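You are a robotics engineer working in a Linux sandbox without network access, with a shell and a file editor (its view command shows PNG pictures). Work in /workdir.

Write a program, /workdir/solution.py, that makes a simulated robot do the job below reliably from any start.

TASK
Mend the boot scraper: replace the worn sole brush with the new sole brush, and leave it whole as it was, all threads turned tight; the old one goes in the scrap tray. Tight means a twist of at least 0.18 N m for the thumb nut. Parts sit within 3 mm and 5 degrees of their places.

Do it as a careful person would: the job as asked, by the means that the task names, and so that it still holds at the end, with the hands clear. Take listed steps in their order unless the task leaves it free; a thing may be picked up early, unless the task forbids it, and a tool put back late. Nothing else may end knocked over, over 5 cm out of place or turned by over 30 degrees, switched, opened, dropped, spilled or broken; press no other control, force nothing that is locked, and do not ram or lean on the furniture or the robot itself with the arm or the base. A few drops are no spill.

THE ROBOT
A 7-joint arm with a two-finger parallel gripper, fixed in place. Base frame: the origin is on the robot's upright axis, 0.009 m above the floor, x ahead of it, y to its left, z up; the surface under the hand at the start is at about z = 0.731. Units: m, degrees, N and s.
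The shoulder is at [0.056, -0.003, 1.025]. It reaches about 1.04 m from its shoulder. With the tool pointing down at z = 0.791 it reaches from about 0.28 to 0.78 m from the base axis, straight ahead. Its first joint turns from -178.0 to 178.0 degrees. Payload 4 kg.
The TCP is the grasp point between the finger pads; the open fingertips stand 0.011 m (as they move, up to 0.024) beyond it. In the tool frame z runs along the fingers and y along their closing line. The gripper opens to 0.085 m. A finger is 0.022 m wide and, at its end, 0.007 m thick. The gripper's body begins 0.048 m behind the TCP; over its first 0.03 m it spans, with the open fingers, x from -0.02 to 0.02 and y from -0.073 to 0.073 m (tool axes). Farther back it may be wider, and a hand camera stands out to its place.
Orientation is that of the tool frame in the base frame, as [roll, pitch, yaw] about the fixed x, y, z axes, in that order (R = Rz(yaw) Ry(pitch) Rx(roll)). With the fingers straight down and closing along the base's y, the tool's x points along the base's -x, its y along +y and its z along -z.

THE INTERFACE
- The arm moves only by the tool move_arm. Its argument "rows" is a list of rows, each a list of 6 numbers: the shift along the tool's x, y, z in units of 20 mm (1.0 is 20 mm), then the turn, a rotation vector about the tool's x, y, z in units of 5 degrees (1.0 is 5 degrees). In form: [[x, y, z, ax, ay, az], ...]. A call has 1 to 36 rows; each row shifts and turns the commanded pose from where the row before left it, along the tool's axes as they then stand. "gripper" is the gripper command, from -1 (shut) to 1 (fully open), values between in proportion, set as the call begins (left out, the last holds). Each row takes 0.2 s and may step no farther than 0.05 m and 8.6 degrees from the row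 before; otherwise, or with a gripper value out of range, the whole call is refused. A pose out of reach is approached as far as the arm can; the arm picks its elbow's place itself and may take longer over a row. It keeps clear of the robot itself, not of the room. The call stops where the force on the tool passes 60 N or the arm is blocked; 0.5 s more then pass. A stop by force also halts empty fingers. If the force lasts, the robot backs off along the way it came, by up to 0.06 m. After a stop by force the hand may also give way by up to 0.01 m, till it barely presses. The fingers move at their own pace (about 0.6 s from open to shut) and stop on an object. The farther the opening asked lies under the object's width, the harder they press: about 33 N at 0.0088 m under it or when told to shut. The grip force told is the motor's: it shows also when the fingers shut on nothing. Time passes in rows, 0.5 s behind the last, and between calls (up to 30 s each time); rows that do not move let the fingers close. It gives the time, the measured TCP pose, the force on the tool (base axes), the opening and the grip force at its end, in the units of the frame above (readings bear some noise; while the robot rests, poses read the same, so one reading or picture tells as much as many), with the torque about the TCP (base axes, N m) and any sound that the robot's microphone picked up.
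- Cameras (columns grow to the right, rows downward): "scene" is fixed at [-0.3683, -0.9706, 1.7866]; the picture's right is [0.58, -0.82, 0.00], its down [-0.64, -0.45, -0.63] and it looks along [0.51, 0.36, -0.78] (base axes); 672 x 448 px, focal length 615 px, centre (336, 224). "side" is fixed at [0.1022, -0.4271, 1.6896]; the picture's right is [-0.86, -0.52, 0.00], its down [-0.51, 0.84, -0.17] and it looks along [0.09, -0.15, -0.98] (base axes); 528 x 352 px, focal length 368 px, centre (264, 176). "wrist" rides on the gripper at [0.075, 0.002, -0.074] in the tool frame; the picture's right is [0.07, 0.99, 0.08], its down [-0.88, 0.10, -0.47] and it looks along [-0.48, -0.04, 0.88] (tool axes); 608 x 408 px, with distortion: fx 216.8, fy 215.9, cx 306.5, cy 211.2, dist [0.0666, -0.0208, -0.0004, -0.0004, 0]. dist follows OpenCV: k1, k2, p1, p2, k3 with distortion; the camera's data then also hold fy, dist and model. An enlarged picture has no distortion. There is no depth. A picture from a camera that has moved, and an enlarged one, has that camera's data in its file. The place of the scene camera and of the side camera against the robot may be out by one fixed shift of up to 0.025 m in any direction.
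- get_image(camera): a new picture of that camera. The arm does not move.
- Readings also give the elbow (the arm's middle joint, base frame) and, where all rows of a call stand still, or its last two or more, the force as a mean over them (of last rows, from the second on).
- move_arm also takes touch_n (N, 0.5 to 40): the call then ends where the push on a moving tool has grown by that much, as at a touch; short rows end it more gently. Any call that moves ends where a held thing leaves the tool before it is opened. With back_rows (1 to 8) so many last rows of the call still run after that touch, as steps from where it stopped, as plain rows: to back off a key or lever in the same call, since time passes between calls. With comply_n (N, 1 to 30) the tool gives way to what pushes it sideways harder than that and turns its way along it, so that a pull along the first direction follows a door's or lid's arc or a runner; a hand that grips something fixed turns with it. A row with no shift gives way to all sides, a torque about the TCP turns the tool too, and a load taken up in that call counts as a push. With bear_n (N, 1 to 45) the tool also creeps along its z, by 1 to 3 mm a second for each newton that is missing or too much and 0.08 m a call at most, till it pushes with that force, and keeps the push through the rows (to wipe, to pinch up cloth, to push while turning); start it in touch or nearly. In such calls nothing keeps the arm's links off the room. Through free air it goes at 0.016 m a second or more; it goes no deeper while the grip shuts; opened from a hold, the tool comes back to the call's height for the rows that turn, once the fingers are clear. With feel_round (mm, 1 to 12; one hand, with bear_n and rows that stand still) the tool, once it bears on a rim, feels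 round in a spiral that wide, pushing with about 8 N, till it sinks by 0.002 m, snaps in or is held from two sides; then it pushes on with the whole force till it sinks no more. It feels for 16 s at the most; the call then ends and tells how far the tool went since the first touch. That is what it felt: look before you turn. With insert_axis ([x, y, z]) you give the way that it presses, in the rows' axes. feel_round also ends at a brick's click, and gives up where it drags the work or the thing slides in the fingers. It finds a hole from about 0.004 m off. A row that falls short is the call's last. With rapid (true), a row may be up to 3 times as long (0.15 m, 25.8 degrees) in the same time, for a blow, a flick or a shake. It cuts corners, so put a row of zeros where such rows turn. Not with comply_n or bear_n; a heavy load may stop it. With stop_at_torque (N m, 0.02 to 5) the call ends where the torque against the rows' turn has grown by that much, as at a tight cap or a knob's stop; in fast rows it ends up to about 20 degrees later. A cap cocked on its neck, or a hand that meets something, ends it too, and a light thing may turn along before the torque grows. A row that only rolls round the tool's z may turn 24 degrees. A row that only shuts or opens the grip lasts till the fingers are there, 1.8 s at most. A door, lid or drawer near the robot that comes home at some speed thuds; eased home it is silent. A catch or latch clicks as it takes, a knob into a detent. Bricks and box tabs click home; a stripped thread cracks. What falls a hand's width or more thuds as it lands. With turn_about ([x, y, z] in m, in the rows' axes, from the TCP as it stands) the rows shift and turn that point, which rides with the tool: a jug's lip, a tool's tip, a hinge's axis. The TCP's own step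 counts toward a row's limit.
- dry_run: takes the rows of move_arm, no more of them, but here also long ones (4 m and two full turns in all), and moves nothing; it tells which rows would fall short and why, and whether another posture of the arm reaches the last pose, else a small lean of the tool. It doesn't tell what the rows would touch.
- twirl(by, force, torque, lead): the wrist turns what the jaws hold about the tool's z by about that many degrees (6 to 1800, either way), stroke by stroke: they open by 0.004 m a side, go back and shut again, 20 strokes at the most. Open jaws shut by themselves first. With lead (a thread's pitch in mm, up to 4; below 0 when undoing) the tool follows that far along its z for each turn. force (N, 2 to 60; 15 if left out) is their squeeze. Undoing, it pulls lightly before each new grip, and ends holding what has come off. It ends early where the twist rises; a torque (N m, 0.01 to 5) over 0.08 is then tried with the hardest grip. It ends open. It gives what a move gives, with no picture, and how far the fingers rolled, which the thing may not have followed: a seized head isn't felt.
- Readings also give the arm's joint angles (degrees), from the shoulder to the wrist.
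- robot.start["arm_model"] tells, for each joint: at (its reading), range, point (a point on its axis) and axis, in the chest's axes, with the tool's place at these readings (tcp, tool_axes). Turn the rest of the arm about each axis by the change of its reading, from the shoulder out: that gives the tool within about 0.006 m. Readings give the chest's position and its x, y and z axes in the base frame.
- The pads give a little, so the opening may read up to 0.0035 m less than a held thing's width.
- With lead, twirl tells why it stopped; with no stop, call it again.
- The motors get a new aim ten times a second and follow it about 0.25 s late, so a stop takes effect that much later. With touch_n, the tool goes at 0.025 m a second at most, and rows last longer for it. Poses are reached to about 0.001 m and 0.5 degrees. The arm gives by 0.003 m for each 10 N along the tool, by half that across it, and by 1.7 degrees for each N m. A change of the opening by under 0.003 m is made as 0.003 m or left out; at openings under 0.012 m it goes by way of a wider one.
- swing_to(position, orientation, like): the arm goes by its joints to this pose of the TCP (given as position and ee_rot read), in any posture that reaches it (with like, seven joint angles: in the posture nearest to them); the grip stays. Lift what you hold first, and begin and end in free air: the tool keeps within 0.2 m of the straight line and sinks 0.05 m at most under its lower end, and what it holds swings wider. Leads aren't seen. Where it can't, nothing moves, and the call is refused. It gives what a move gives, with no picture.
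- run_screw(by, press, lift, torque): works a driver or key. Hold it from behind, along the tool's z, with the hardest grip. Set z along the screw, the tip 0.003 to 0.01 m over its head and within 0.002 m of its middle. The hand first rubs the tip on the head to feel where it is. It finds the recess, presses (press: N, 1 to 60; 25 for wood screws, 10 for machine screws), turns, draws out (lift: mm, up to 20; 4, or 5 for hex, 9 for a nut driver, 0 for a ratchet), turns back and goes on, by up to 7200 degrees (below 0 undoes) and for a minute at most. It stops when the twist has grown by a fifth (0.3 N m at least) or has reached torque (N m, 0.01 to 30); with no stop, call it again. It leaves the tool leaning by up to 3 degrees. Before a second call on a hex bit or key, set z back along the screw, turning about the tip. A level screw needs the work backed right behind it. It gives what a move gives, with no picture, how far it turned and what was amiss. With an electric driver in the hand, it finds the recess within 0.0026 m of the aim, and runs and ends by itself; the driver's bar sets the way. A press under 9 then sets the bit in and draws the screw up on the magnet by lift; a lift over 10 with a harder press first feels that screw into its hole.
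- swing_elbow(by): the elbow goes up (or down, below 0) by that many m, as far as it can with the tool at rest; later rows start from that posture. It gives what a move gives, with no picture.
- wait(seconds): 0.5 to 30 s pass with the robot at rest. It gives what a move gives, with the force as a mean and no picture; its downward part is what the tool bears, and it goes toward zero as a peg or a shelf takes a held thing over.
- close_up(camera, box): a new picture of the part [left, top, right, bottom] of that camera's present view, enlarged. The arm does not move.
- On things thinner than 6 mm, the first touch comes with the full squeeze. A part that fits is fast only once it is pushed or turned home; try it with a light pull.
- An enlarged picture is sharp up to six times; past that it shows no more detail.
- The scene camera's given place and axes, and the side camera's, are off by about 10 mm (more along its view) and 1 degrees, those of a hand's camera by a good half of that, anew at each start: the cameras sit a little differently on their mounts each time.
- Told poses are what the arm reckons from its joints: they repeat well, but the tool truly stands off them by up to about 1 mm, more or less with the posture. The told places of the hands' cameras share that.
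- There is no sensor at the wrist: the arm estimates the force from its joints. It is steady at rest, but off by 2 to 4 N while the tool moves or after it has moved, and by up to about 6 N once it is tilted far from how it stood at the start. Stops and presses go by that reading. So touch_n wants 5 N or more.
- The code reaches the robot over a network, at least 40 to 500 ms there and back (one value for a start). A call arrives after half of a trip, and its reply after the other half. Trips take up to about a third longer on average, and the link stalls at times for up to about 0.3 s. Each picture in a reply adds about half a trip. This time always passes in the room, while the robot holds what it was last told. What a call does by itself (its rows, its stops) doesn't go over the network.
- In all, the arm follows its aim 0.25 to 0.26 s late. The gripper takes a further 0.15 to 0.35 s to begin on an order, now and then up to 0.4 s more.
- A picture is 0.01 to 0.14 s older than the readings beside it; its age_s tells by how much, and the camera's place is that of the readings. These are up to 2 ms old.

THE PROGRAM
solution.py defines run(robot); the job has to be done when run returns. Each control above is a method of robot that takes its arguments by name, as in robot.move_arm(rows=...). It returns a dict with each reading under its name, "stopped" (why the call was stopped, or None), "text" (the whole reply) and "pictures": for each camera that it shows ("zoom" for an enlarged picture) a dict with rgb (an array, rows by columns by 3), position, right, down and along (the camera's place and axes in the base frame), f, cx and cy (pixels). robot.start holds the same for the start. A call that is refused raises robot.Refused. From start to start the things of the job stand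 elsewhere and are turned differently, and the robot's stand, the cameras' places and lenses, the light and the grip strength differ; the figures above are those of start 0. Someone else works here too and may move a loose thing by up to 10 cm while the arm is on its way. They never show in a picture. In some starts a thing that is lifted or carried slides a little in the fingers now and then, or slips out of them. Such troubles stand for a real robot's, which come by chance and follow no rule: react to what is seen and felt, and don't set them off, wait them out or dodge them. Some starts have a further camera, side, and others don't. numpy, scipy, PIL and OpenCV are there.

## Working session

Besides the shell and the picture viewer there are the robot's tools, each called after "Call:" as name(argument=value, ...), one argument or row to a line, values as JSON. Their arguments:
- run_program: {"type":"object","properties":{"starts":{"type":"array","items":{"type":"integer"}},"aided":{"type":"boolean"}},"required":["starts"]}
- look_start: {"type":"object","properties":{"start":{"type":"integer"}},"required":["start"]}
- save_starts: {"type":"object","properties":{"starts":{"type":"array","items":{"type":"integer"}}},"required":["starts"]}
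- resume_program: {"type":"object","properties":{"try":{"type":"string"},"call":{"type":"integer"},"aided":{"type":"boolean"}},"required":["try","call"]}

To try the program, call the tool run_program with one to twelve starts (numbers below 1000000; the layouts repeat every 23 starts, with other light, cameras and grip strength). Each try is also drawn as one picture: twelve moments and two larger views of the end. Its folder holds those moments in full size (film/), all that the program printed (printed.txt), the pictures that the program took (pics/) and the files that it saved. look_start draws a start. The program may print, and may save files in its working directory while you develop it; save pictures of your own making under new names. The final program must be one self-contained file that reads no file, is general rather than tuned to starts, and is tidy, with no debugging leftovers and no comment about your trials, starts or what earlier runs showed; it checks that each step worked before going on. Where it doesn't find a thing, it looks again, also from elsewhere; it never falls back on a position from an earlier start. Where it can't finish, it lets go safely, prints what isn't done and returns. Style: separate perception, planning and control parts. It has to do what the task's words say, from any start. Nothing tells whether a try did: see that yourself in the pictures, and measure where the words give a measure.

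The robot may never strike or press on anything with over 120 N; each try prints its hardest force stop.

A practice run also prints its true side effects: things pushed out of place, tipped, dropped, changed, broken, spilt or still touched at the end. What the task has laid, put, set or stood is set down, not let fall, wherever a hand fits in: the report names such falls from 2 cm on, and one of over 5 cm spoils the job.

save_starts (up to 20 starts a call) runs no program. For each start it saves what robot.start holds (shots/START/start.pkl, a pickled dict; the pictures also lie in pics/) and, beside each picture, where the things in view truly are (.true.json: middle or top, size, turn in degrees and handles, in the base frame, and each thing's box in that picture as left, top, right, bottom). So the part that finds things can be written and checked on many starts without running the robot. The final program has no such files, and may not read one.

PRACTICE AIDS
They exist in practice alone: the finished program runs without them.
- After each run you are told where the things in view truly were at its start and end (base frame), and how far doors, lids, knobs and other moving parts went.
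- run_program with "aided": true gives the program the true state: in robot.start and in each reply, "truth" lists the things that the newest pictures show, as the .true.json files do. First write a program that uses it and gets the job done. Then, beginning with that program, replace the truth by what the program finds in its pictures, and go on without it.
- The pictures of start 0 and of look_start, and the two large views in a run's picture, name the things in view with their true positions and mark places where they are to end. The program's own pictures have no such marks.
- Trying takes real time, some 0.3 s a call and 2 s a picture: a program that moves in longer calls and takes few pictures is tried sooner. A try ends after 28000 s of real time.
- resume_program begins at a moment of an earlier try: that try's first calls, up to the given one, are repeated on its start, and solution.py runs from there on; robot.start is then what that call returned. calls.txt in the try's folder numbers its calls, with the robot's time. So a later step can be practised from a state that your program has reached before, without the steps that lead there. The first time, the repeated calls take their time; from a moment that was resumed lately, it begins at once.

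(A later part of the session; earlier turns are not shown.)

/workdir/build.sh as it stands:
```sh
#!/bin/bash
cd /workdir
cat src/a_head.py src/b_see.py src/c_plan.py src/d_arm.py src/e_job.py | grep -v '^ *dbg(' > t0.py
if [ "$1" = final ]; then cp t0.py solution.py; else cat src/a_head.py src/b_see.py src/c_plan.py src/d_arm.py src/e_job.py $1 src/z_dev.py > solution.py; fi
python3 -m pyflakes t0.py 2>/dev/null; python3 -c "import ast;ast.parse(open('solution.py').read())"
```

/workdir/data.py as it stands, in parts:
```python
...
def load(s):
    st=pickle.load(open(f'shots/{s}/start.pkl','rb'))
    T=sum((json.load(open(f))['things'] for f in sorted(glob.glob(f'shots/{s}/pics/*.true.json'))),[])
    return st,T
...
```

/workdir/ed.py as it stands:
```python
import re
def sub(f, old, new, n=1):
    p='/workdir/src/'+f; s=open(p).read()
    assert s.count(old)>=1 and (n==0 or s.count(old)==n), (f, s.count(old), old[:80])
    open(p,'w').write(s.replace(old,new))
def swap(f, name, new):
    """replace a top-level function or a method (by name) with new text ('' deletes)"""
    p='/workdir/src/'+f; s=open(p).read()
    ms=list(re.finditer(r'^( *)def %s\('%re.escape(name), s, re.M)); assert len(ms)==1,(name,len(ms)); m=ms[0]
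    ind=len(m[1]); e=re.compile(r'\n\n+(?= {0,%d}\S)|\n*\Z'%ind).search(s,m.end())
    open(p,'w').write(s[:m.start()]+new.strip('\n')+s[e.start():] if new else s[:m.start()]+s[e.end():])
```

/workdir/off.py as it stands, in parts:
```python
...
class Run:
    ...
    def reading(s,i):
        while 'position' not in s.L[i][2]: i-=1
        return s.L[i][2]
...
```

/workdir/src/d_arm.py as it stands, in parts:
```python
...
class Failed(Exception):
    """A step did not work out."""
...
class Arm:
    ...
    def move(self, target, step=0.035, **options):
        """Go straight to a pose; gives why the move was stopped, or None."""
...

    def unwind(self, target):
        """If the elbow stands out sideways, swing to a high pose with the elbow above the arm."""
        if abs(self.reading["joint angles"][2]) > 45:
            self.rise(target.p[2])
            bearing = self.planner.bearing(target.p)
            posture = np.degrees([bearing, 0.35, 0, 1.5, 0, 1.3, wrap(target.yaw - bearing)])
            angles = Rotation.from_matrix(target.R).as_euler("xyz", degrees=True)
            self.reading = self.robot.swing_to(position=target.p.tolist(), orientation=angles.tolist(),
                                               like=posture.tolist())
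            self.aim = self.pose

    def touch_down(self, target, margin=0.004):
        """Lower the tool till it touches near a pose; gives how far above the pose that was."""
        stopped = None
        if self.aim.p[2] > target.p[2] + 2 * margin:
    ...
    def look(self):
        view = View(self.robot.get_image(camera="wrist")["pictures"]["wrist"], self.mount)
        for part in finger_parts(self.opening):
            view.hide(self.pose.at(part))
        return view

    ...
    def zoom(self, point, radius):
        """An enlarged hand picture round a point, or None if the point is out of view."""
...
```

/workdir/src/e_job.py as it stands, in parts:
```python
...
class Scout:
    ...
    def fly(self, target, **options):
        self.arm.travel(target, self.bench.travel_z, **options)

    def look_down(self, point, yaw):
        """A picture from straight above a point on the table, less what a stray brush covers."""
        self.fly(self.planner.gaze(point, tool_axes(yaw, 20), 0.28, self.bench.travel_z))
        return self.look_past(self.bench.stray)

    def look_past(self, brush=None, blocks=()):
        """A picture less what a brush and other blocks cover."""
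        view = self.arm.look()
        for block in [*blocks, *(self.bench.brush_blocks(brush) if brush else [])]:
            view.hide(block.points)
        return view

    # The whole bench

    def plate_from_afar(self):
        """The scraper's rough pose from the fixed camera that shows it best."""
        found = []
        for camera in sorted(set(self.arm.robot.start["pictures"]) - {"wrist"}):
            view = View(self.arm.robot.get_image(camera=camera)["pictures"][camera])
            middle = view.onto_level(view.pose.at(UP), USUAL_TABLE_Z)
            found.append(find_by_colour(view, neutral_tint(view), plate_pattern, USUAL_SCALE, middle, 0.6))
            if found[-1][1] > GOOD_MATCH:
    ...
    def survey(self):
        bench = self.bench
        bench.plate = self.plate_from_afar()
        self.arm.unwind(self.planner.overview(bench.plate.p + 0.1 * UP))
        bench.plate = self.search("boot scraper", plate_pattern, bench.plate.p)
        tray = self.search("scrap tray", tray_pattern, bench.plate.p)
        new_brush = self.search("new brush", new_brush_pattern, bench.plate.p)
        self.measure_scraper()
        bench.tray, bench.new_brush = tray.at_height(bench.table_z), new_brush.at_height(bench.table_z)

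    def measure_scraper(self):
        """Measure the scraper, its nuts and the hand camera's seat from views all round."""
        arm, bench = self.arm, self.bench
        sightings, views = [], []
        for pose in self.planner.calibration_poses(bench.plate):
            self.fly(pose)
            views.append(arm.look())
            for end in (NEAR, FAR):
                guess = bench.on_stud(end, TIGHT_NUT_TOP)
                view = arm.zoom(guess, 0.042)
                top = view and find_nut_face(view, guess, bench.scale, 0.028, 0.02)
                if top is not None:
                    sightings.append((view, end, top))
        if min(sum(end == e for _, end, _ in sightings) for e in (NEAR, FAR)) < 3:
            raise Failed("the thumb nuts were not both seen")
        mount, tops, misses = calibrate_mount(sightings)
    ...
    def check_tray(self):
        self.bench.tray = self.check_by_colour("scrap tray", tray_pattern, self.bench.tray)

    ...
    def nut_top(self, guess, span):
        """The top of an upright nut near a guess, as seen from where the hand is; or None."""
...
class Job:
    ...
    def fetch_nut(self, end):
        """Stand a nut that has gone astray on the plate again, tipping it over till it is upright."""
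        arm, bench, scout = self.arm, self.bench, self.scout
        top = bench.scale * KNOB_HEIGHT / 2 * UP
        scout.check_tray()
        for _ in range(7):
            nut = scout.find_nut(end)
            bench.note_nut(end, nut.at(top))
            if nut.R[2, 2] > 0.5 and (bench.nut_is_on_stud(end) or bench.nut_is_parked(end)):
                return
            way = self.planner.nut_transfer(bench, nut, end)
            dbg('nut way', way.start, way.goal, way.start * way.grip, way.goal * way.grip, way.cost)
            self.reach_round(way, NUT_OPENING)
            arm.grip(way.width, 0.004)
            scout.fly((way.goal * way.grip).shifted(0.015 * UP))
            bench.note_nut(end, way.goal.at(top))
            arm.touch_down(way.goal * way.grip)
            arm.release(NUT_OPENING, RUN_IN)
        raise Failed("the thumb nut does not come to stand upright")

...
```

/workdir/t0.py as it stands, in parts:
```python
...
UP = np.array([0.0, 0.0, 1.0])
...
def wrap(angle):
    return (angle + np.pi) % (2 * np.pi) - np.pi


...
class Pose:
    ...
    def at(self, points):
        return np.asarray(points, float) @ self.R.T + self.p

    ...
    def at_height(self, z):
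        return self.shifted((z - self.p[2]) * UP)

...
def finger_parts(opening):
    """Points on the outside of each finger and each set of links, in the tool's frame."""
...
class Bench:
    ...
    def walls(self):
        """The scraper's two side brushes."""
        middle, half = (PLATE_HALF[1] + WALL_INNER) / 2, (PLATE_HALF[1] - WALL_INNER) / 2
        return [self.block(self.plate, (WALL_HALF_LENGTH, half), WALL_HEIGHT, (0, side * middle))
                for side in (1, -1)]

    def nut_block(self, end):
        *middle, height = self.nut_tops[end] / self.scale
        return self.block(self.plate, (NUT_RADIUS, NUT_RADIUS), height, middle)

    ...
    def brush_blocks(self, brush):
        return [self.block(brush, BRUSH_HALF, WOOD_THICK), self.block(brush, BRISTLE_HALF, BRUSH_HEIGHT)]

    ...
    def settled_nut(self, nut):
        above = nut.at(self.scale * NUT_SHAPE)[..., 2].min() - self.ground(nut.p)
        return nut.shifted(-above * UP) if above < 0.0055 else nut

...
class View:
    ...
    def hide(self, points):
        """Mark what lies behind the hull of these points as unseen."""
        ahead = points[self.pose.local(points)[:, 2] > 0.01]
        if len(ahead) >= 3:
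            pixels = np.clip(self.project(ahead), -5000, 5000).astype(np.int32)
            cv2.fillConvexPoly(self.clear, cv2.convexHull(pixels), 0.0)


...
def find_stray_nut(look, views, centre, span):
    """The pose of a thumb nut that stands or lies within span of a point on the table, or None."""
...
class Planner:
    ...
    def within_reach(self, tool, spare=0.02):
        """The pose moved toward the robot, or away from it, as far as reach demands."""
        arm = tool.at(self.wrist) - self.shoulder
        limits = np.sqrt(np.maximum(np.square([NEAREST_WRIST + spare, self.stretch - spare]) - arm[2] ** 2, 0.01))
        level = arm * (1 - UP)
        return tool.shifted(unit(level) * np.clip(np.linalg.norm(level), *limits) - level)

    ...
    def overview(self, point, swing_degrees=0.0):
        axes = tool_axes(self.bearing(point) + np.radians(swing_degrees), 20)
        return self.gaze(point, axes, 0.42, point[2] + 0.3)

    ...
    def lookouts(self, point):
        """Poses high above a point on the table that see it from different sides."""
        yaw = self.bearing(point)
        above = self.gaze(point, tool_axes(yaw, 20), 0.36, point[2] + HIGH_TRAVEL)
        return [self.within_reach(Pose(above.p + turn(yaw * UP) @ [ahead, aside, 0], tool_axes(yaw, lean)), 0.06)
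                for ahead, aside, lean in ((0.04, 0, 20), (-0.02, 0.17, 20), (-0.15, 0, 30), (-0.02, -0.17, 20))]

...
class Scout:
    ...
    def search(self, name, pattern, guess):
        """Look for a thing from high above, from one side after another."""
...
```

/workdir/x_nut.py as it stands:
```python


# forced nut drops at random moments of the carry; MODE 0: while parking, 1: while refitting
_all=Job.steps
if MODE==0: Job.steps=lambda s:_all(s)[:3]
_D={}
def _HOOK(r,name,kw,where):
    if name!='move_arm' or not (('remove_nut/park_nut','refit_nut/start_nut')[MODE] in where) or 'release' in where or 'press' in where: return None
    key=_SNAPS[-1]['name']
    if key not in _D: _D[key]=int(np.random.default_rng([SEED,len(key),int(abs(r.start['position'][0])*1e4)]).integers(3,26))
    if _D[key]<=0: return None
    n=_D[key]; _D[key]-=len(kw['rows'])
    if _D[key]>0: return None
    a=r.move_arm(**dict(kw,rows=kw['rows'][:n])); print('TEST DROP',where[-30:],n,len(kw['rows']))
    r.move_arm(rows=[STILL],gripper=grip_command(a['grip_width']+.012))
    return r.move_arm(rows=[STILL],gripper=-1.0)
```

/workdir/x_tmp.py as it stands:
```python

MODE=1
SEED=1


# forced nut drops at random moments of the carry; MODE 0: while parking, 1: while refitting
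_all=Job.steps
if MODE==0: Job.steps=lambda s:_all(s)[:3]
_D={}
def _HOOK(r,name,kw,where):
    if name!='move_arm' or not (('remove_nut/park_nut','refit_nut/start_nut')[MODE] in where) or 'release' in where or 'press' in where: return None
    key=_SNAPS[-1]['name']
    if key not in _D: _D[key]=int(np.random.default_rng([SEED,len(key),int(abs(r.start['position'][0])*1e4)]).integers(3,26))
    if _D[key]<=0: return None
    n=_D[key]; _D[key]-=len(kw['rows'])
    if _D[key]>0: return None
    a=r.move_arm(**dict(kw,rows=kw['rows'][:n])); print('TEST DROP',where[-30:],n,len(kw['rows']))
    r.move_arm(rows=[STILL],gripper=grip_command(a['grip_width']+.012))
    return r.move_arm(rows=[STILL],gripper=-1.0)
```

```bash
cd /workdir && grep -n "Could not\|## stray nut\|## nut way\|TRUE thumb\|creep/send\|grip/settle" runs/026_start8/trace.txt | awk -F: '$1>190' | sed -e 's/ M\[[^]]*\]//' -e 's/stopped in row \([0-9]*\): the force.*/TOUCH\1/' | cut -c1-300 | head -60
```

```text
194:   TRUE thumb nut [0.111, -0.48, 0.752] y-9.0 t0 [0.742, 0.762]
195:   TRUE thumb nut [0.277, -0.588, 0.752] y-31.0 t0 [0.742, 0.762]
213:140 w566 refit_nut/take_nut/creep/send move_arm {'rows': 7, 'touch_n': 8} t583.7 [0.2763, -0.5879, 0.7696] [179.8, 0.2, -4.8] F[0.8, -0.7, -0.1] w0.0464 g0.1 j[-69, 58, 2, 63, -2, 58, 66] 
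217:143 w569 refit_nut/take_nut/grip/settle move_arm {'rows': 1} t587.1 [0.2764, -0.588, 0.77] [179.8, 0.2, -4.8] F[0.75, -0.64, 0.03] w0.0284 g31.0 j[-69, 58, 2, 63, -2, 58, 66] 
224:Could not screw the far thumb nut tight: the thing slipped out of the fingers.
232:   TRUE thumb nut [0.25, -0.751, 0.744] y83.0 t0 [0.734, 0.754]
238:Could not screw the far thumb nut tight: the thumb nut does not stand where it should.
258:## stray nut [-0.0641, -0.0881, -0.1314, -0.0889, -0.0847, -0.1335, -0.0945, -0.0995, -0.1201] P[0.3023, -0.547, 0.7597] r[0.0, 0.0, 0.0]
267:## stray nut [0.9458, 0.8758, 0.1393, 0.0009, 0.0102, 0.001, -0.0589, -0.0546, -0.1596] P[0.2497, -0.7494, 0.7472] r[0.0, 0.0, 0.0]
268:## nut way P[0.2497, -0.7494, 0.7464] r[0.0, 0.0, -75.78] P[0.2772, -0.586, 0.7542] r[0.0, 0.0, 160.35] P[0.248, -0.7426, 0.7654] r[180.0, -20.0, -75.78] P[0.2837, -0.5884, 0.7733] r[180.0, -20.0, 160.35] -0.1846
271:183 w626 refit_nut/take_nut/fetch_nut/reach_round/creep/send move_arm {'rows': 14, 'touch_n': 8} t666.7 [0.2475, -0.7426, 0.7648] [-179.9, -19.9, -75.6] F[0.5, -1.1, 0.4] w0.0464 g0.0 j[-61, 69, 42, 54, -51, 51, 25] 
273:185 w627 refit_nut/take_nut/fetch_nut/grip/settle move_arm {'rows': 1} t669.8 [0.2474, -0.7427, 0.7653] [-179.9, -20.0, -75.6] F[0.6, -0.96, 0.26] w0.0 g22.6 j[-61, 69, 42, 54, -51, 51, 25] 
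274:Could not screw the far thumb nut tight: the fingers shut to 0 mm, not 29 mm.
282:   TRUE thumb nut [0.303, -0.71, 0.744] y82.0 t0 [0.734, 0.754]
296:## stray nut [1.1252, 0.8403, 0.1715, -0.126, -0.1201, -0.1879, -0.0519, -0.0676, -0.1344] P[0.3027, -0.7091, 0.7469] r[0.0, 0.0, 0.0]
297:## nut way P[0.3027, -0.7091, 0.7464] r[0.0, 0.0, -71.1] P[0.277, -0.5865, 0.7542] r[0.0, 0.0, 160.32] P[0.3005, -0.7026, 0.7654] r[180.0, -20.0, -71.1] P[0.2835, -0.5888, 0.7733] r[-180.0, -20.0, 160.32] -0.1859
300:204 w653 refit_nut/take_nut/fetch_nut/reach_round/creep/send move_arm {'rows': 15, 'touch_n': 8} t708.8 [0.3005, -0.7033, 0.766] [179.9, -20.1, -71.0] F[1.2, -1.7, 1.2] w0.0464 g0.1 j[-54, 66, 41, 62, -52, 47, 28] 
302:206 w655 refit_nut/take_nut/fetch_nut/grip/settle move_arm {'rows': 1} t711.7 [0.3004, -0.7032, 0.7659] [179.9, -20.1, -71.0] F[1.16, -1.81, 1.41] w0.0284 g30.5 j[-54, 66, 41, 62, -52, 47, 28] 
313:   TRUE thumb nut [0.277, -0.587, 0.752] y-46.0 t0 [0.742, 0.762]
318:   TRUE thumb nut [0.111, -0.48, 0.752] y-9.0 t0 [0.742, 0.762]
323:## stray nut [0.9224, 0.6705, -0.0671, -0.0161, -0.028, -0.0872, -0.1059, -0.1031, -0.1326] P[0.277, -0.5862, 0.7553] r[0.0, 0.0, 0.0]
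329:227 w687 refit_nut/take_nut/creep/send move_arm {'rows': 7, 'touch_n': 8} t758.4 [0.276, -0.5864, 0.7704] [-180.0, -0.1, -4.8] F[-1.0, -0.8, 0.0] w0.0464 g0.1 j[87, -68, 129, 65, 50, 68, 39] 
333:230 w691 refit_nut/take_nut/grip/settle move_arm {'rows': 1} t761.7 [0.276, -0.5863, 0.7702] [-180.0, -0.1, -4.8] F[-1.05, -0.75, 0.15] w0.0281 g31.0 j[87, -68, 129, 65, 50, 68, 39] 
335:   TRUE thumb nut [0.277, -0.586, 0.752] y-46.0 t0 [0.742, 0.762]
342:   TRUE thumb nut [0.236, -0.661, 0.805] y34.0 t0 [0.795, 0.815]
363:   TRUE thumb nut [0.238, -0.649, 0.77] y2.0 t0 [0.76, 0.78]
371:   TRUE thumb nut [0.111, -0.48, 0.752] y-9.0 t0 [0.742, 0.762]
378:257 w956 refit_nut/take_nut/creep/send move_arm {'rows': 7, 'touch_n': 8} t998.7 [0.1112, -0.4804, 0.7701] [-180.0, 0.1, -173.9] F[-1.7, -0.7, -0.2] w0.0456 g0.2 j[61, -59, 123, 100, 59, 56, -136] 
382:260 w960 refit_nut/take_nut/grip/settle move_arm {'rows': 1} t1001.8 [0.1111, -0.4806, 0.7704] [-180.0, 0.1, -173.9] F[-1.58, -0.82, -0.03] w0.0276 g31.1 j[61, -59, 123, 100, 59, 57, -136] 
384:   TRUE thumb nut [0.111, -0.481, 0.752] y-9.0 t0 [0.742, 0.762]
390:Could not screw the near thumb nut tight: the thing slipped out of the fingers.
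398:   TRUE thumb nut [0.039, -0.579, 0.757] y-31.0 t90 [0.739, 0.775]
404:Could not screw the near thumb nut tight: the thumb nut does not stand where it should.
424:## stray nut [0.0426, 0.7623, 0.0195, 0.0339, 0.0417, 0.0305, -0.0046, -0.0036, -0.116] P[0.0363, -0.5812, 0.7572] r[90.0, 0.0, -35.5]
425:## nut way P[0.0363, -0.5812, 0.7557] r[122.32, 90.0, 0.0] P[-0.039, -0.7126, 0.7478] r[-122.1, 90.0, 0.0] P[0.0363, -0.5812, 0.776] r[-180.0, 0.0, -122.32] P[-0.039, -0.7126, 0.7681] r[180.0, 0.0, 122.1] 1.3345
428:292 w1007 refit_nut/take_nut/fetch_nut/reach_round/creep/send move_arm {'rows': 14, 'touch_n': 8} t1068.9 [0.0342, -0.5804, 0.7908] [-179.5, -0.1, -122.3] F[-1.9, 2.8, 2.1] w0.046 g0.1 j[55, -71, 109, 77, 67, 76, -69] TOUCH12
429:Could not screw the near thumb nut tight: something is in the fingers' way.
449:## stray nut [0.2095, 0.8191, 0.0739, 0.0, 0.0, 0.0, -0.0859, -0.0892, -0.114] P[0.0372, -0.5805, 0.7578] r[90.0, -0.0, -30.55]
450:## nut way P[0.0372, -0.5805, 0.7557] r[122.24, 90.0, 0.0] P[-0.039, -0.7126, 0.7478] r[-122.1, 90.0, 0.0] P[0.0372, -0.5805, 0.776] r[-180.0, 0.0, -122.24] P[-0.039, -0.7126, 0.7681] r[180.0, 0.0, 122.1] 1.3231
453:311 w1038 refit_nut/take_nut/fetch_nut/reach_round/creep/send move_arm {'rows': 14, 'touch_n': 8} t1108.9 [0.0371, -0.5794, 0.788] [-179.7, -0.2, -121.9] F[-1.5, 4.4, 1.8] w0.046 g0.0 j[55, -74, 105, 78, 70, 79, -70] TOUCH12
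454:Could not screw the near thumb nut tight: something is in the fingers' way.
474:## stray nut [0.2079, 0.8114, 0.0916, 0.0, 0.0, 0.0, -0.0781, -0.0791, -0.1163] P[0.0366, -0.5806, 0.7592] r[90.0, 0.0, -31.58]
475:## nut way P[0.0366, -0.5806, 0.7557] r[122.29, 90.0, 0.0] P[-0.039, -0.7126, 0.7479] r[-122.1, 90.0, 0.0] P[0.0366, -0.5806, 0.776] r[180.0, 0.0, -122.29] P[-0.039, -0.7126, 0.7681] r[180.0, 0.0, 122.1] 1.3294
478:330 w1069 refit_nut/take_nut/fetch_nut/reach_round/creep/send move_arm {'rows': 15, 'touch_n': 8} t1148.7 [0.035, -0.5805, 0.7926] [-179.3, -0.2, -122.5] F[-2.9, 0.0, 2.6] w0.046 g0.1 j[54, -75, 101, 78, 73, 82, -72] TOUCH12
479:Could not screw the near thumb nut tight: something is in the fingers' way.
499:## stray nut [0.2101, 0.8095, 0.0842, 0.0, 0.0, 0.0, -0.0804, -0.0841, -0.1161] P[0.0367, -0.5805, 0.7586] r[90.0, 0.0, -29.3]
500:## nut way P[0.0367, -0.5805, 0.7557] r[122.28, 90.0, 0.0] P[-0.0391, -0.7125, 0.7479] r[-122.09, 90.0, 0.0] P[0.0367, -0.5805, 0.776] r[-180.0, 0.0, -122.28] P[-0.0391, -0.7125, 0.7681] r[180.0, 0.0, 122.09] 1.3276
503:349 w1100 refit_nut/take_nut/fetch_nut/reach_round/creep/send move_arm {'rows': 14, 'touch_n': 8} t1188.3 [0.0365, -0.5803, 0.8006] [179.9, -0.1, -122.5] F[-1.2, -2.7, 0.6] w0.0464 g0.1 j[55, -77, 97, 76, 76, 86, -72] TOUCH10
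504:Could not screw the near thumb nut tight: something is in the fingers' way.
524:## stray nut [0.2057, 0.818, 0.0772, 0.0, 0.0, 0.0, -0.0973, -0.0976, -0.1344] P[0.0371, -0.5808, 0.7586] r[90.0, 0.0, -30.22]
525:## nut way P[0.0371, -0.5808, 0.7557] r[122.25, 90.0, 0.0] P[-0.0389, -0.7127, 0.7479] r[-122.1, 90.0, 0.0] P[0.0371, -0.5808, 0.776] r[-180.0, 0.0, -122.25] P[-0.0389, -0.7127, 0.7681] r[-180.0, 0.0, 122.1] 1.328
528:368 w1130 refit_nut/take_nut/fetch_nut/reach_round/creep/send move_arm {'rows': 15, 'touch_n': 8} t1228.1 [0.0357, -0.5797, 0.7951] [180.0, 0.3, -122.5] F[-1.4, 1.8, 0.7] w0.046 g0.0 j[54, -80, 94, 76, 79, 89, -73] TOUCH11
529:Could not screw the near thumb nut tight: something is in the fingers' way.
549:## stray nut [0.1992, 0.8113, 0.0765, 0.0, 0.0, 0.0, -0.0922, -0.091, -0.1257] P[0.0365, -0.5805, 0.7588] r[90.0, -0.0, -30.16]
550:## nut way P[0.0365, -0.5805, 0.7557] r[122.31, 90.0, 0.0] P[-0.0389, -0.7127, 0.7479] r[-122.11, 90.0, 0.0] P[0.0365, -0.5805, 0.776] r[-180.0, 0.0, -122.31] P[-0.0389, -0.7127, 0.7681] r[180.0, 0.0, 122.11] 1.3269
553:387 w1161 refit_nut/take_nut/fetch_nut/reach_round/creep/send move_arm {'rows': 15, 'touch_n': 8} t1267.9 [0.0351, -0.5804, 0.7952] [-179.9, 0.1, -122.3] F[-1.7, 1.3, 0.7] w0.046 g0.1 j[54, -82, 90, 77, 82, 92, -74] TOUCH11
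554:Could not screw the near thumb nut tight: something is in the fingers' way.
```

```bash
cd /workdir && python - <<'E'
import re,glob,numpy as np
for d in sorted(glob.glob('runs/02[236]_*')):
    J=[];C=[]
    for l in open(d+'/trace.txt'):
        m=re.search(r' j(\[.*?\])',l)
        if m:
            J.append(eval(m[1]))
            if 'check_plate' in l: C.append(J[-1])
    J=np.array(J[3:]);C=np.array(C)
    print(d[5:],'j3',J[:,2].min(),J[:,2].max(),'j5',J[:,4].min(),J[:,4].max(),'j6',J[:,5].min(),'j7',J[:,6].min(),J[:,6].max(),'| at check j3',abs(C[:,2]).max(),'j5',abs(C[:,4]).max(),'j6',C[:,5].min())
E
```

```text
022_start1150 j3 -46 65 j5 -58 45 j6 -12 j7 -164 167 | at check j3 43 j5 32 j6 22
022_start1151 j3 -56 62 j5 -57 44 j6 -14 j7 -164 167 | at check j3 40 j5 28 j6 23
022_start1152 j3 -54 62 j5 -56 48 j6 -7 j7 -164 172 | at check j3 39 j5 39 j6 22
022_start1153 j3 -39 60 j5 -38 36 j6 5 j7 -84 170 | at check j3 39 j5 34 j6 32
022_start1154 j3 -39 57 j5 -53 37 j6 -1 j7 -163 170 | at check j3 43 j5 30 j6 32
022_start1155 j3 -44 68 j5 -56 42 j6 -10 j7 -166 175 | at check j3 44 j5 32 j6 24
022_start1156 j3 -51 68 j5 -53 47 j6 -14 j7 -165 171 | at check j3 40 j5 31 j6 21
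022_start1157 j3 -47 60 j5 -54 43 j6 -35 j7 -162 170 | at check j3 46 j5 31 j6 -11
022_start1158 j3 -65 60 j5 -55 54 j6 -13 j7 -162 176 | at check j3 65 j5 54 j6 30
022_start1159 j3 -44 61 j5 -56 42 j6 -10 j7 -158 169 | at check j3 46 j5 34 j6 22
022_start1160 j3 -49 44 j5 -48 25 j6 -9 j7 -157 160 | at check j3 36 j5 44 j6 37
022_start1161 j3 -46 64 j5 -56 43 j6 -6 j7 -166 168 | at check j3 48 j5 32 j6 31
023_start1162 j3 -58 59 j5 -54 39 j6 -11 j7 -161 168 | at check j3 54 j5 31 j6 4
023_start1163 j3 -63 44 j5 -42 57 j6 -9 j7 -171 159 | at check j3 55 j5 36 j6 13
023_start1164 j3 -51 56 j5 -51 45 j6 -16 j7 -161 171 | at check j3 41 j5 34 j6 11
023_start1165 j3 -62 51 j5 -47 56 j6 -10 j7 -169 169 | at check j3 51 j5 35 j6 11
023_start1166 j3 -53 50 j5 -47 33 j6 -7 j7 -160 169 | at check j3 47 j5 39 j6 37
023_start1167 j3 -50 56 j5 -52 47 j6 -11 j7 -160 170 | at check j3 42 j5 28 j6 18
023_start1168 j3 -38 52 j5 -48 34 j6 -10 j7 -158 169 | at check j3 40 j5 30 j6 35
023_start1169 j3 -52 58 j5 -53 33 j6 4 j7 -163 168 | at check j3 50 j5 37 j6 29
023_start1170 j3 -56 46 j5 -38 52 j6 7 j7 -170 166 | at check j3 36 j5 24 j6 29
023_start1171 j3 -54 45 j5 -51 49 j6 -13 j7 -170 162 | at check j3 35 j5 41 j6 29
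023_start1172 j3 -55 63 j5 -80 48 j6 -10 j7 -165 170 | at check j3 62 j5 57 j6 26
023_start1176 j3 -53 43 j5 -40 37 j6 4 j7 -146 169 | at check j3 38 j5 26 j6 36
026_start0 j3 -49 155 j5 -50 42 j6 -10 j7 -90 166 | at check j3 155 j5 50 j6 23
026_start11 j3 -100 55 j5 -55 44 j6 -20 j7 -85 168 | at check j3 51 j5 44 j6 28
026_start12 j3 -68 39 j5 -34 41 j6 -4 j7 -154 170 | at check j3 38 j5 35 j6 29
026_start15 j3 -62 62 j5 -47 56 j6 -10 j7 -168 168 | at check j3 54 j5 38 j6 11
026_start17 j3 -48 155 j5 -38 47 j6 -11 j7 -160 169 | at check j3 155 j5 32 j6 18
026_start2 j3 -54 155 j5 -60 73 j6 -6 j7 -176 173 | at check j3 107 j5 66 j6 22
026_start4 j3 -120 53 j5 -161 40 j6 -105 j7 -92 175 | at check j3 111 j5 123 j6 -97
026_start5 j3 -55 64 j5 -80 42 j6 -11 j7 -165 166 | at check j3 54 j5 53 j6 31
026_start7 j3 -45 160 j5 -54 149 j6 -7 j7 -174 169 | at check j3 119 j5 124 j6 18
026_start8 j3 -47 156 j5 -52 85 j6 -14 j7 -169 169 | at check j3 105 j5 85 j6 31
```

```bash
cd /workdir && grep -E "^[0-9]+ w" runs/026_start7/trace.txt | grep " j\[" | awk '$1>=205 && $1<=262' | sed -e 's/ w[0-9]* / /' -e 's/move_arm.* t[0-9.]* / /' -e 's/ F\[.* j/ j/' -e 's/refit_nut\///' | cut -c1-190
```

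```text
206 start_nut/rise/send  [0.1184, -0.5343, 0.8308] [180.0, 0.1, 141.2] j[-62, 48, 39, 86, -33, 59, -109] 
207 start_nut/send  [0.1367, -0.5281, 0.8306] [180.0, 0.1, 141.2] j[-60, 47, 39, 86, -33, 58, -111] 
208 let_go/settle  [0.1368, -0.5281, 0.8306] [180.0, 0.1, 141.2] j[-60, 47, 39, 86, -33, 58, -111] 
209 let_go/release/set_opening  [0.1368, -0.5281, 0.8306] [180.0, 0.1, 141.2] j[-60, 47, 39, 86, -33, 58, -111] 
210 let_go/release/send  [0.1367, -0.5282, 0.8705] [180.0, 0.2, 141.2] j[-59, 44, 41, 84, -31, 63, -113] 
211 let_go/rise/send  [0.1369, -0.5282, 0.8921] [180.0, 0.1, 141.2] j[-58, 43, 42, 82, -30, 66, -114] 
212 take_nut/draw_scraper_in/check_plate/look_down/fly/travel/send  [0.224, -0.5315, 0.9267] [179.6, -19.9, -74.3] j[-70, 27, 4, 98, -2, 35, 0] 
214 take_nut/fly/travel/send  [0.1191, -0.5339, 0.8921] [179.8, 0.0, 141.3] j[-61, 43, 42, 82, -30, 67, -112] 
215 take_nut/fly/travel/send  [0.118, -0.5332, 0.8138] [179.8, 0.0, 141.3] j[-62, 49, 39, 86, -35, 57, -108] 
217 let_go/settle  [0.1181, -0.5333, 0.8143] [179.8, 0.0, 141.3] j[-62, 49, 39, 86, -35, 57, -108] 
218 let_go/release/set_opening  [0.1181, -0.5333, 0.8142] [179.8, 0.0, 141.3] j[-62, 49, 39, 86, -35, 57, -108] 
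219 let_go/release/send  [0.1188, -0.5331, 0.8544] [179.9, 0.0, 141.3] j[-61, 46, 41, 84, -32, 62, -110] 
220 let_go/rise/send  [0.1187, -0.5331, 0.893] [179.9, 0.0, 141.4] j[-61, 43, 41, 82, -30, 67, -112] 
221 take_nut/draw_scraper_in/check_plate/look_down/fly/travel/send  [0.2234, -0.5305, 0.9262] [179.7, -20.1, -74.5] j[-69, 27, 5, 98, -2, 35, 0] 
223 take_nut/fetch_nut/check_tray/check_by_colour/look_down/fly/travel/send  [0.3631, -0.4332, 0.9564] [179.9, -20.1, -48.1] j[-62, 22, -7, 100, 0, 38, 8] 
225 take_nut/fetch_nut/find_nut/fly/travel/send  [0.1341, -0.5102, 1.0067] [-179.8, -19.8, -83.5] j[-75, 17, 8, 97, -3, 46, 1] 
227 take_nut/fetch_nut/find_nut/fly/travel/send  [0.2971, -0.4319, 1.0061] [179.9, -20.0, -83.9] j[-51, 15, 6, 100, 10, 48, -33] 
229 take_nut/fetch_nut/find_nut/fly/travel/send  [0.1264, -0.3791, 1.0068] [179.8, -29.8, -83.6] j[-60, -5, 16, 128, 11, 28, -15] 
231 take_nut/fetch_nut/find_nut/fly/travel/send  [-0.0414, -0.4693, 1.0061] [-179.8, -19.9, -83.7] j[-79, 15, 36, 103, -24, 50, 42] 
233 take_nut/fetch_nut/reach_round/fly/travel/send  [0.1375, -0.5277, 0.8922] [-179.9, 0.0, -131.6] j[-58, 43, 42, 82, -30, 66, -27] 
234 take_nut/fetch_nut/reach_round/fly/travel/send  [0.137, -0.5277, 0.8431] [-179.9, 0.0, -131.6] j[-60, 46, 40, 86, -32, 60, -25] 
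235 take_nut/fetch_nut/reach_round/creep/send  [0.137, -0.5279, 0.7836] [-179.9, 0.0, -131.6] j[-60, 52, 38, 88, -37, 53, -21] 
236 take_nut/fetch_nut/grip/set_opening  [0.1371, -0.528, 0.7837] [-179.9, 0.0, -131.6] j[-60, 52, 38, 88, -37, 53, -21] 
237 take_nut/fetch_nut/grip/settle  [0.137, -0.5279, 0.7837] [-179.9, 0.0, -131.6] j[-60, 52, 38, 88, -37, 53, -21] 
238 take_nut/fetch_nut/fly/travel/rise/send  [0.1373, -0.5279, 0.8933] [-179.9, 0.0, -131.6] j[-58, 43, 43, 82, -30, 67, -26] 
239 take_nut/fetch_nut/fly/travel/send  [0.2503, -0.473, 0.8922] [-180.0, -0.4, 152.0] j[-34, 47, 62, 88, -42, 71, -105] 
240 take_nut/fetch_nut/fly/travel/send  [0.2504, -0.473, 0.7974] [179.9, 0.0, 151.7] j[-37, 55, 56, 93, -51, 61, -100] 
241 take_nut/fetch_nut/touch_down/send  [0.2504, -0.4729, 0.7867] [179.9, 0.0, 151.7] j[-37, 56, 55, 94, -52, 60, -99] 
242 take_nut/fetch_nut/touch_down/send  [0.2507, -0.4731, 0.7836] [179.9, 0.0, 151.7] j[-37, 56, 55, 94, -52, 60, -99] stopped in row 9: the force on the tool changed by as much as was aske
243 take_nut/fetch_nut/release/set_opening  [0.2506, -0.4731, 0.7835] [179.9, 0.0, 151.7] j[-37, 56, 55, 94, -52, 60, -99] 
244 take_nut/fetch_nut/release/send  [0.2503, -0.4726, 0.8436] [179.9, 0.0, 151.7] j[-36, 51, 59, 91, -47, 66, -103] 
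245 take_nut/fetch_nut/find_nut/fly/travel/rise/send  [0.2501, -0.473, 0.8927] [-180.0, 0.0, 151.7] j[-35, 47, 61, 88, -43, 71, -106] 
246 take_nut/fetch_nut/find_nut/fly/travel/send  [0.259, -0.4452, 1.0065] [179.7, -19.9, -67.9] j[-38, 15, 35, 103, -12, 45, 10] 
248 take_nut/fetch_nut/find_nut/fly/travel/send  [0.3946, -0.3258, 1.0066] [179.7, -19.9, -68.0] j[-11, 13, 34, 104, 2, 46, -27] 
250 take_nut/fetch_nut/find_nut/fly/travel/send  [0.2292, -0.3443, 1.0056] [-179.7, -30.1, -67.9] j[-17, -8, 41, 129, 20, 29, -25] 
252 take_nut/fetch_nut/find_nut/fly/travel/send  [0.0782, -0.4537, 1.0063] [179.9, -20.2, -67.9] j[32, -18, 114, 108, 15, 45, 9] 
254 take_nut/fly/travel/send  [0.2506, -0.4731, 0.8922] [-179.8, 0.0, 152.0] j[94, -37, 155, 88, 18, 59, -152] 
255 take_nut/fly/travel/send  [0.2505, -0.473, 0.8141] [179.7, 0.2, 152.0] j[96, -44, 158, 92, 20, 48, -153] 
257 take_nut/send  [0.2499, -0.4725, 0.7995] [179.7, 0.2, 152.0] j[96, -45, 159, 93, 20, 46, -154] 
258 take_nut/creep/send  [0.25, -0.473, 0.7784] [-179.9, -0.2, 152.0] j[97, -47, 160, 93, 22, 44, -155] 
260 take_nut/grip/set_opening  [0.25, -0.4731, 0.7788] [-179.9, -0.2, 152.0] j[97, -47, 160, 93, 22, 44, -155] 
261 take_nut/grip/settle  [0.25, -0.4731, 0.7788] [-179.9, -0.2, 152.0] j[97, -47, 160, 93, 22, 44, -155] 
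```

```bash
cd /workdir && python - <<'E'
import glob,pickle,numpy as np
J=np.array([pickle.load(open(f,'rb'))['joint angles'] for f in glob.glob('shots/*/start.pkl')])
print(np.sort(abs(J[:,2])).round(), np.sort(abs(J[:,4])).round())
E
grep -h "swing_to" runs/02[2-6]*/trace.txt | cut -c1-330 | head -5; cat x_drop.py
```

```text
[ 0.  0.  0.  0.  0.  0.  0.  0.  0.  0.  0.  1.  1.  1.  1.  1.  2.  2.
  2.  2.  2.  2.  2.  4.  4. 13. 18. 18. 18. 18. 19. 20. 20. 21. 22. 23.
 24. 25. 28. 31. 33. 33. 37. 62. 62. 74. 81.] [ 0.  0.  0.  0.  0.  0.  0.  0.  0.  0.  0.  0.  0.  0.  0.  0.  0.  0.
  0.  1.  1.  1.  1.  1.  1.  2.  3.  4.  4.  6.  6.  6.  6.  6.  7.  7.
  7.  7.  8.  8.  9.  9. 17. 20. 22. 25. 42.]
3 w5 survey/unwind swing_to {'position': [0.4374210426074448, -0.2597309081246719, 1.1570283938741324], 'orientation': [180.0, -19.99999999999999, -37.48398626676805], 'like': [-34.537903761663074, 20.05352282957881, 0.0, 85.94366926962348, 0.0, 74.48451336700703, -2.9460825051049815]} t10.2 [0.4378, -0.26, 1.157] [-180.0, -19.9

_all=Job.steps
Job.steps=lambda s:_all(s)[:5]
_D={}
def _HOOK(r,name,kw,where):
    if name!='move_arm' or not ('move_brush' in where or 'set_down/touch_down' in where): return None
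    key=where.split('/')[0]
    if key not in _D: _D[key]=int(np.random.default_rng([SEED,len(key),int(abs(r.start['position'][0])*1e4)]).integers(12,58))
    if _D[key]<=0: return None
    n=_D[key]; _D[key]-=len(kw['rows'])
    if _D[key]>0: return None
    a=r.move_arm(**dict(kw,rows=kw['rows'][:n])); print('TEST DROP',where[-40:],n,len(kw['rows']))
    r.move_arm(rows=[STILL],gripper=grip_command(a['grip_width']+.012))
    return r.move_arm(rows=[STILL],gripper=-1.0)
SEED=1
```

```bash
cd /workdir && python - <<'E'
from ed import *
swap('d_arm.py','unwind','''    def unwind(self, target):
        """If the elbow stands out sideways or the wrist is turned over, swing to a high pose in a plain posture."""
        _, _, upper_arm, _, forearm, _, _ = self.reading["joint angles"]
        if abs(upper_arm) < 60 and abs(forearm) < 90:
            return
        bearing = self.planner.bearing(target.p)
        posture = np.degrees([bearing, 0.35, 0, 1.5, 0, 1.3, wrap(target.yaw - bearing)])
        angles = Rotation.from_matrix(target.R).as_euler("xyz", degrees=True)
        self.move(self.planner.within_reach(self.aim.at_height(max(self.aim.p[2], target.p[2]))))
        with suppress(self.robot.Refused):
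            self.reading = self.robot.swing_to(position=target.p.tolist(), orientation=angles.tolist(),
                                               like=posture.tolist())
            self.aim = self.pose
''')
sub('e_job.py','''    def look_down(self, point, yaw):''','''    def unwind(self):
        self.arm.unwind(self.planner.overview(self.bench.plate.p + 0.1 * UP))

    def look_down(self, point, yaw):''')
sub('e_job.py','''        self.arm.unwind(self.planner.overview(bench.plate.p + 0.1 * UP))
        bench.plate = self.search''','''        self.unwind()
        bench.plate = self.search''')
sub('e_job.py','''        bench = self.bench
        for _ in range(4):
            last = bench.plate
''','''        bench = self.bench
        self.unwind()
        for _ in range(4):
            last = bench.plate
''')
sub('e_job.py','''    # The whole bench
''','''    def look_round(self, point, look):
        """What look() gives from each of several sides of a point."""
        views = []
        self.unwind()
        for pose in self.planner.lookouts(point):
            self.fly(pose, gripper=1.0)
            views.append(look())
        self.unwind()
        return views

    # The whole bench
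''')
sub('e_job.py','''            views = []
            for pose in self.planner.lookouts(centre):
                self.fly(pose, gripper=1.0)
                views.append(self.look_past(blocks=bench.walls()))
''','''            views = self.look_round(centre, partial(self.look_past, blocks=bench.walls()))
''')
swap('e_job.py','find_nut','''    def look_for_nut(self, end, centre, span):
        """An enlarged picture round a point, less the dark things that are not this end's nut."""
        arm, bench = self.arm, self.bench
        view = arm.zoom(centre, span) or arm.look()
        bristles = [bench.brush_blocks(brush)[1] for brush in (bench.seat, bench.loose_brush)]
        for block in [*bench.walls(), *bristles, bench.nut_block(-end)]:
            view.hide(block.points)
        for finger in finger_parts(arm.opening)[:2]:
            view.hide(arm.pose.at(finger))
        return view

    def find_nut(self, end):
        """Find a nut that has gone astray, whichever way up it lies; gives its pose."""
        bench = self.bench
        last = bench.nut_top(end) * (1 - UP) + bench.table_z * UP
        for centre, span in ((last, 0.13), (bench.plate.p, 0.21)):
            views = self.look_round(centre, partial(self.look_for_nut, end, centre, span))
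            nut = find_stray_nut(self.nut_look, views, centre, span + 0.04)
            if nut:
                return bench.settled_nut(nut)
        raise Failed("the thumb nut was not found")
''')
sub('e_job.py','''        scout.check_tray()
        for _ in range(7):''','''        if not bench.brushes_swapped:
            scout.check_tray()
        for _ in range(7):''')
E
(printf "\nMODE=1\nSEED=1\n"; cat x_nut.py) > x_tmp.py; ./build.sh x_tmp.py; python -c "import solution"; grep -n "def unwind" -A16 src/d_arm.py | tail -8; grep -n "def find_nut(" -A14 src/e_job.py | tail -6
```

```text
120-        with suppress(self.robot.Refused):
121-            self.reading = self.robot.swing_to(position=target.p.tolist(), orientation=angles.tolist(),
122-                                               like=posture.tolist())
123-            self.aim = self.pose
124-
125-    def touch_down(self, target, margin=0.004):
126-        """Lower the tool till it touches near a pose; gives how far above the pose that was."""
127-        stopped = None
225-        raise Failed("the thumb nut was not found")
226-
227-    def check_nut(self, end):
228-        """Place a nut anew from where the hand is; gives its top."""
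229-        top = self.nut_top(self.bench.nut_top(end), 0.012)
230-        self.bench.nut_astray = top is None
```

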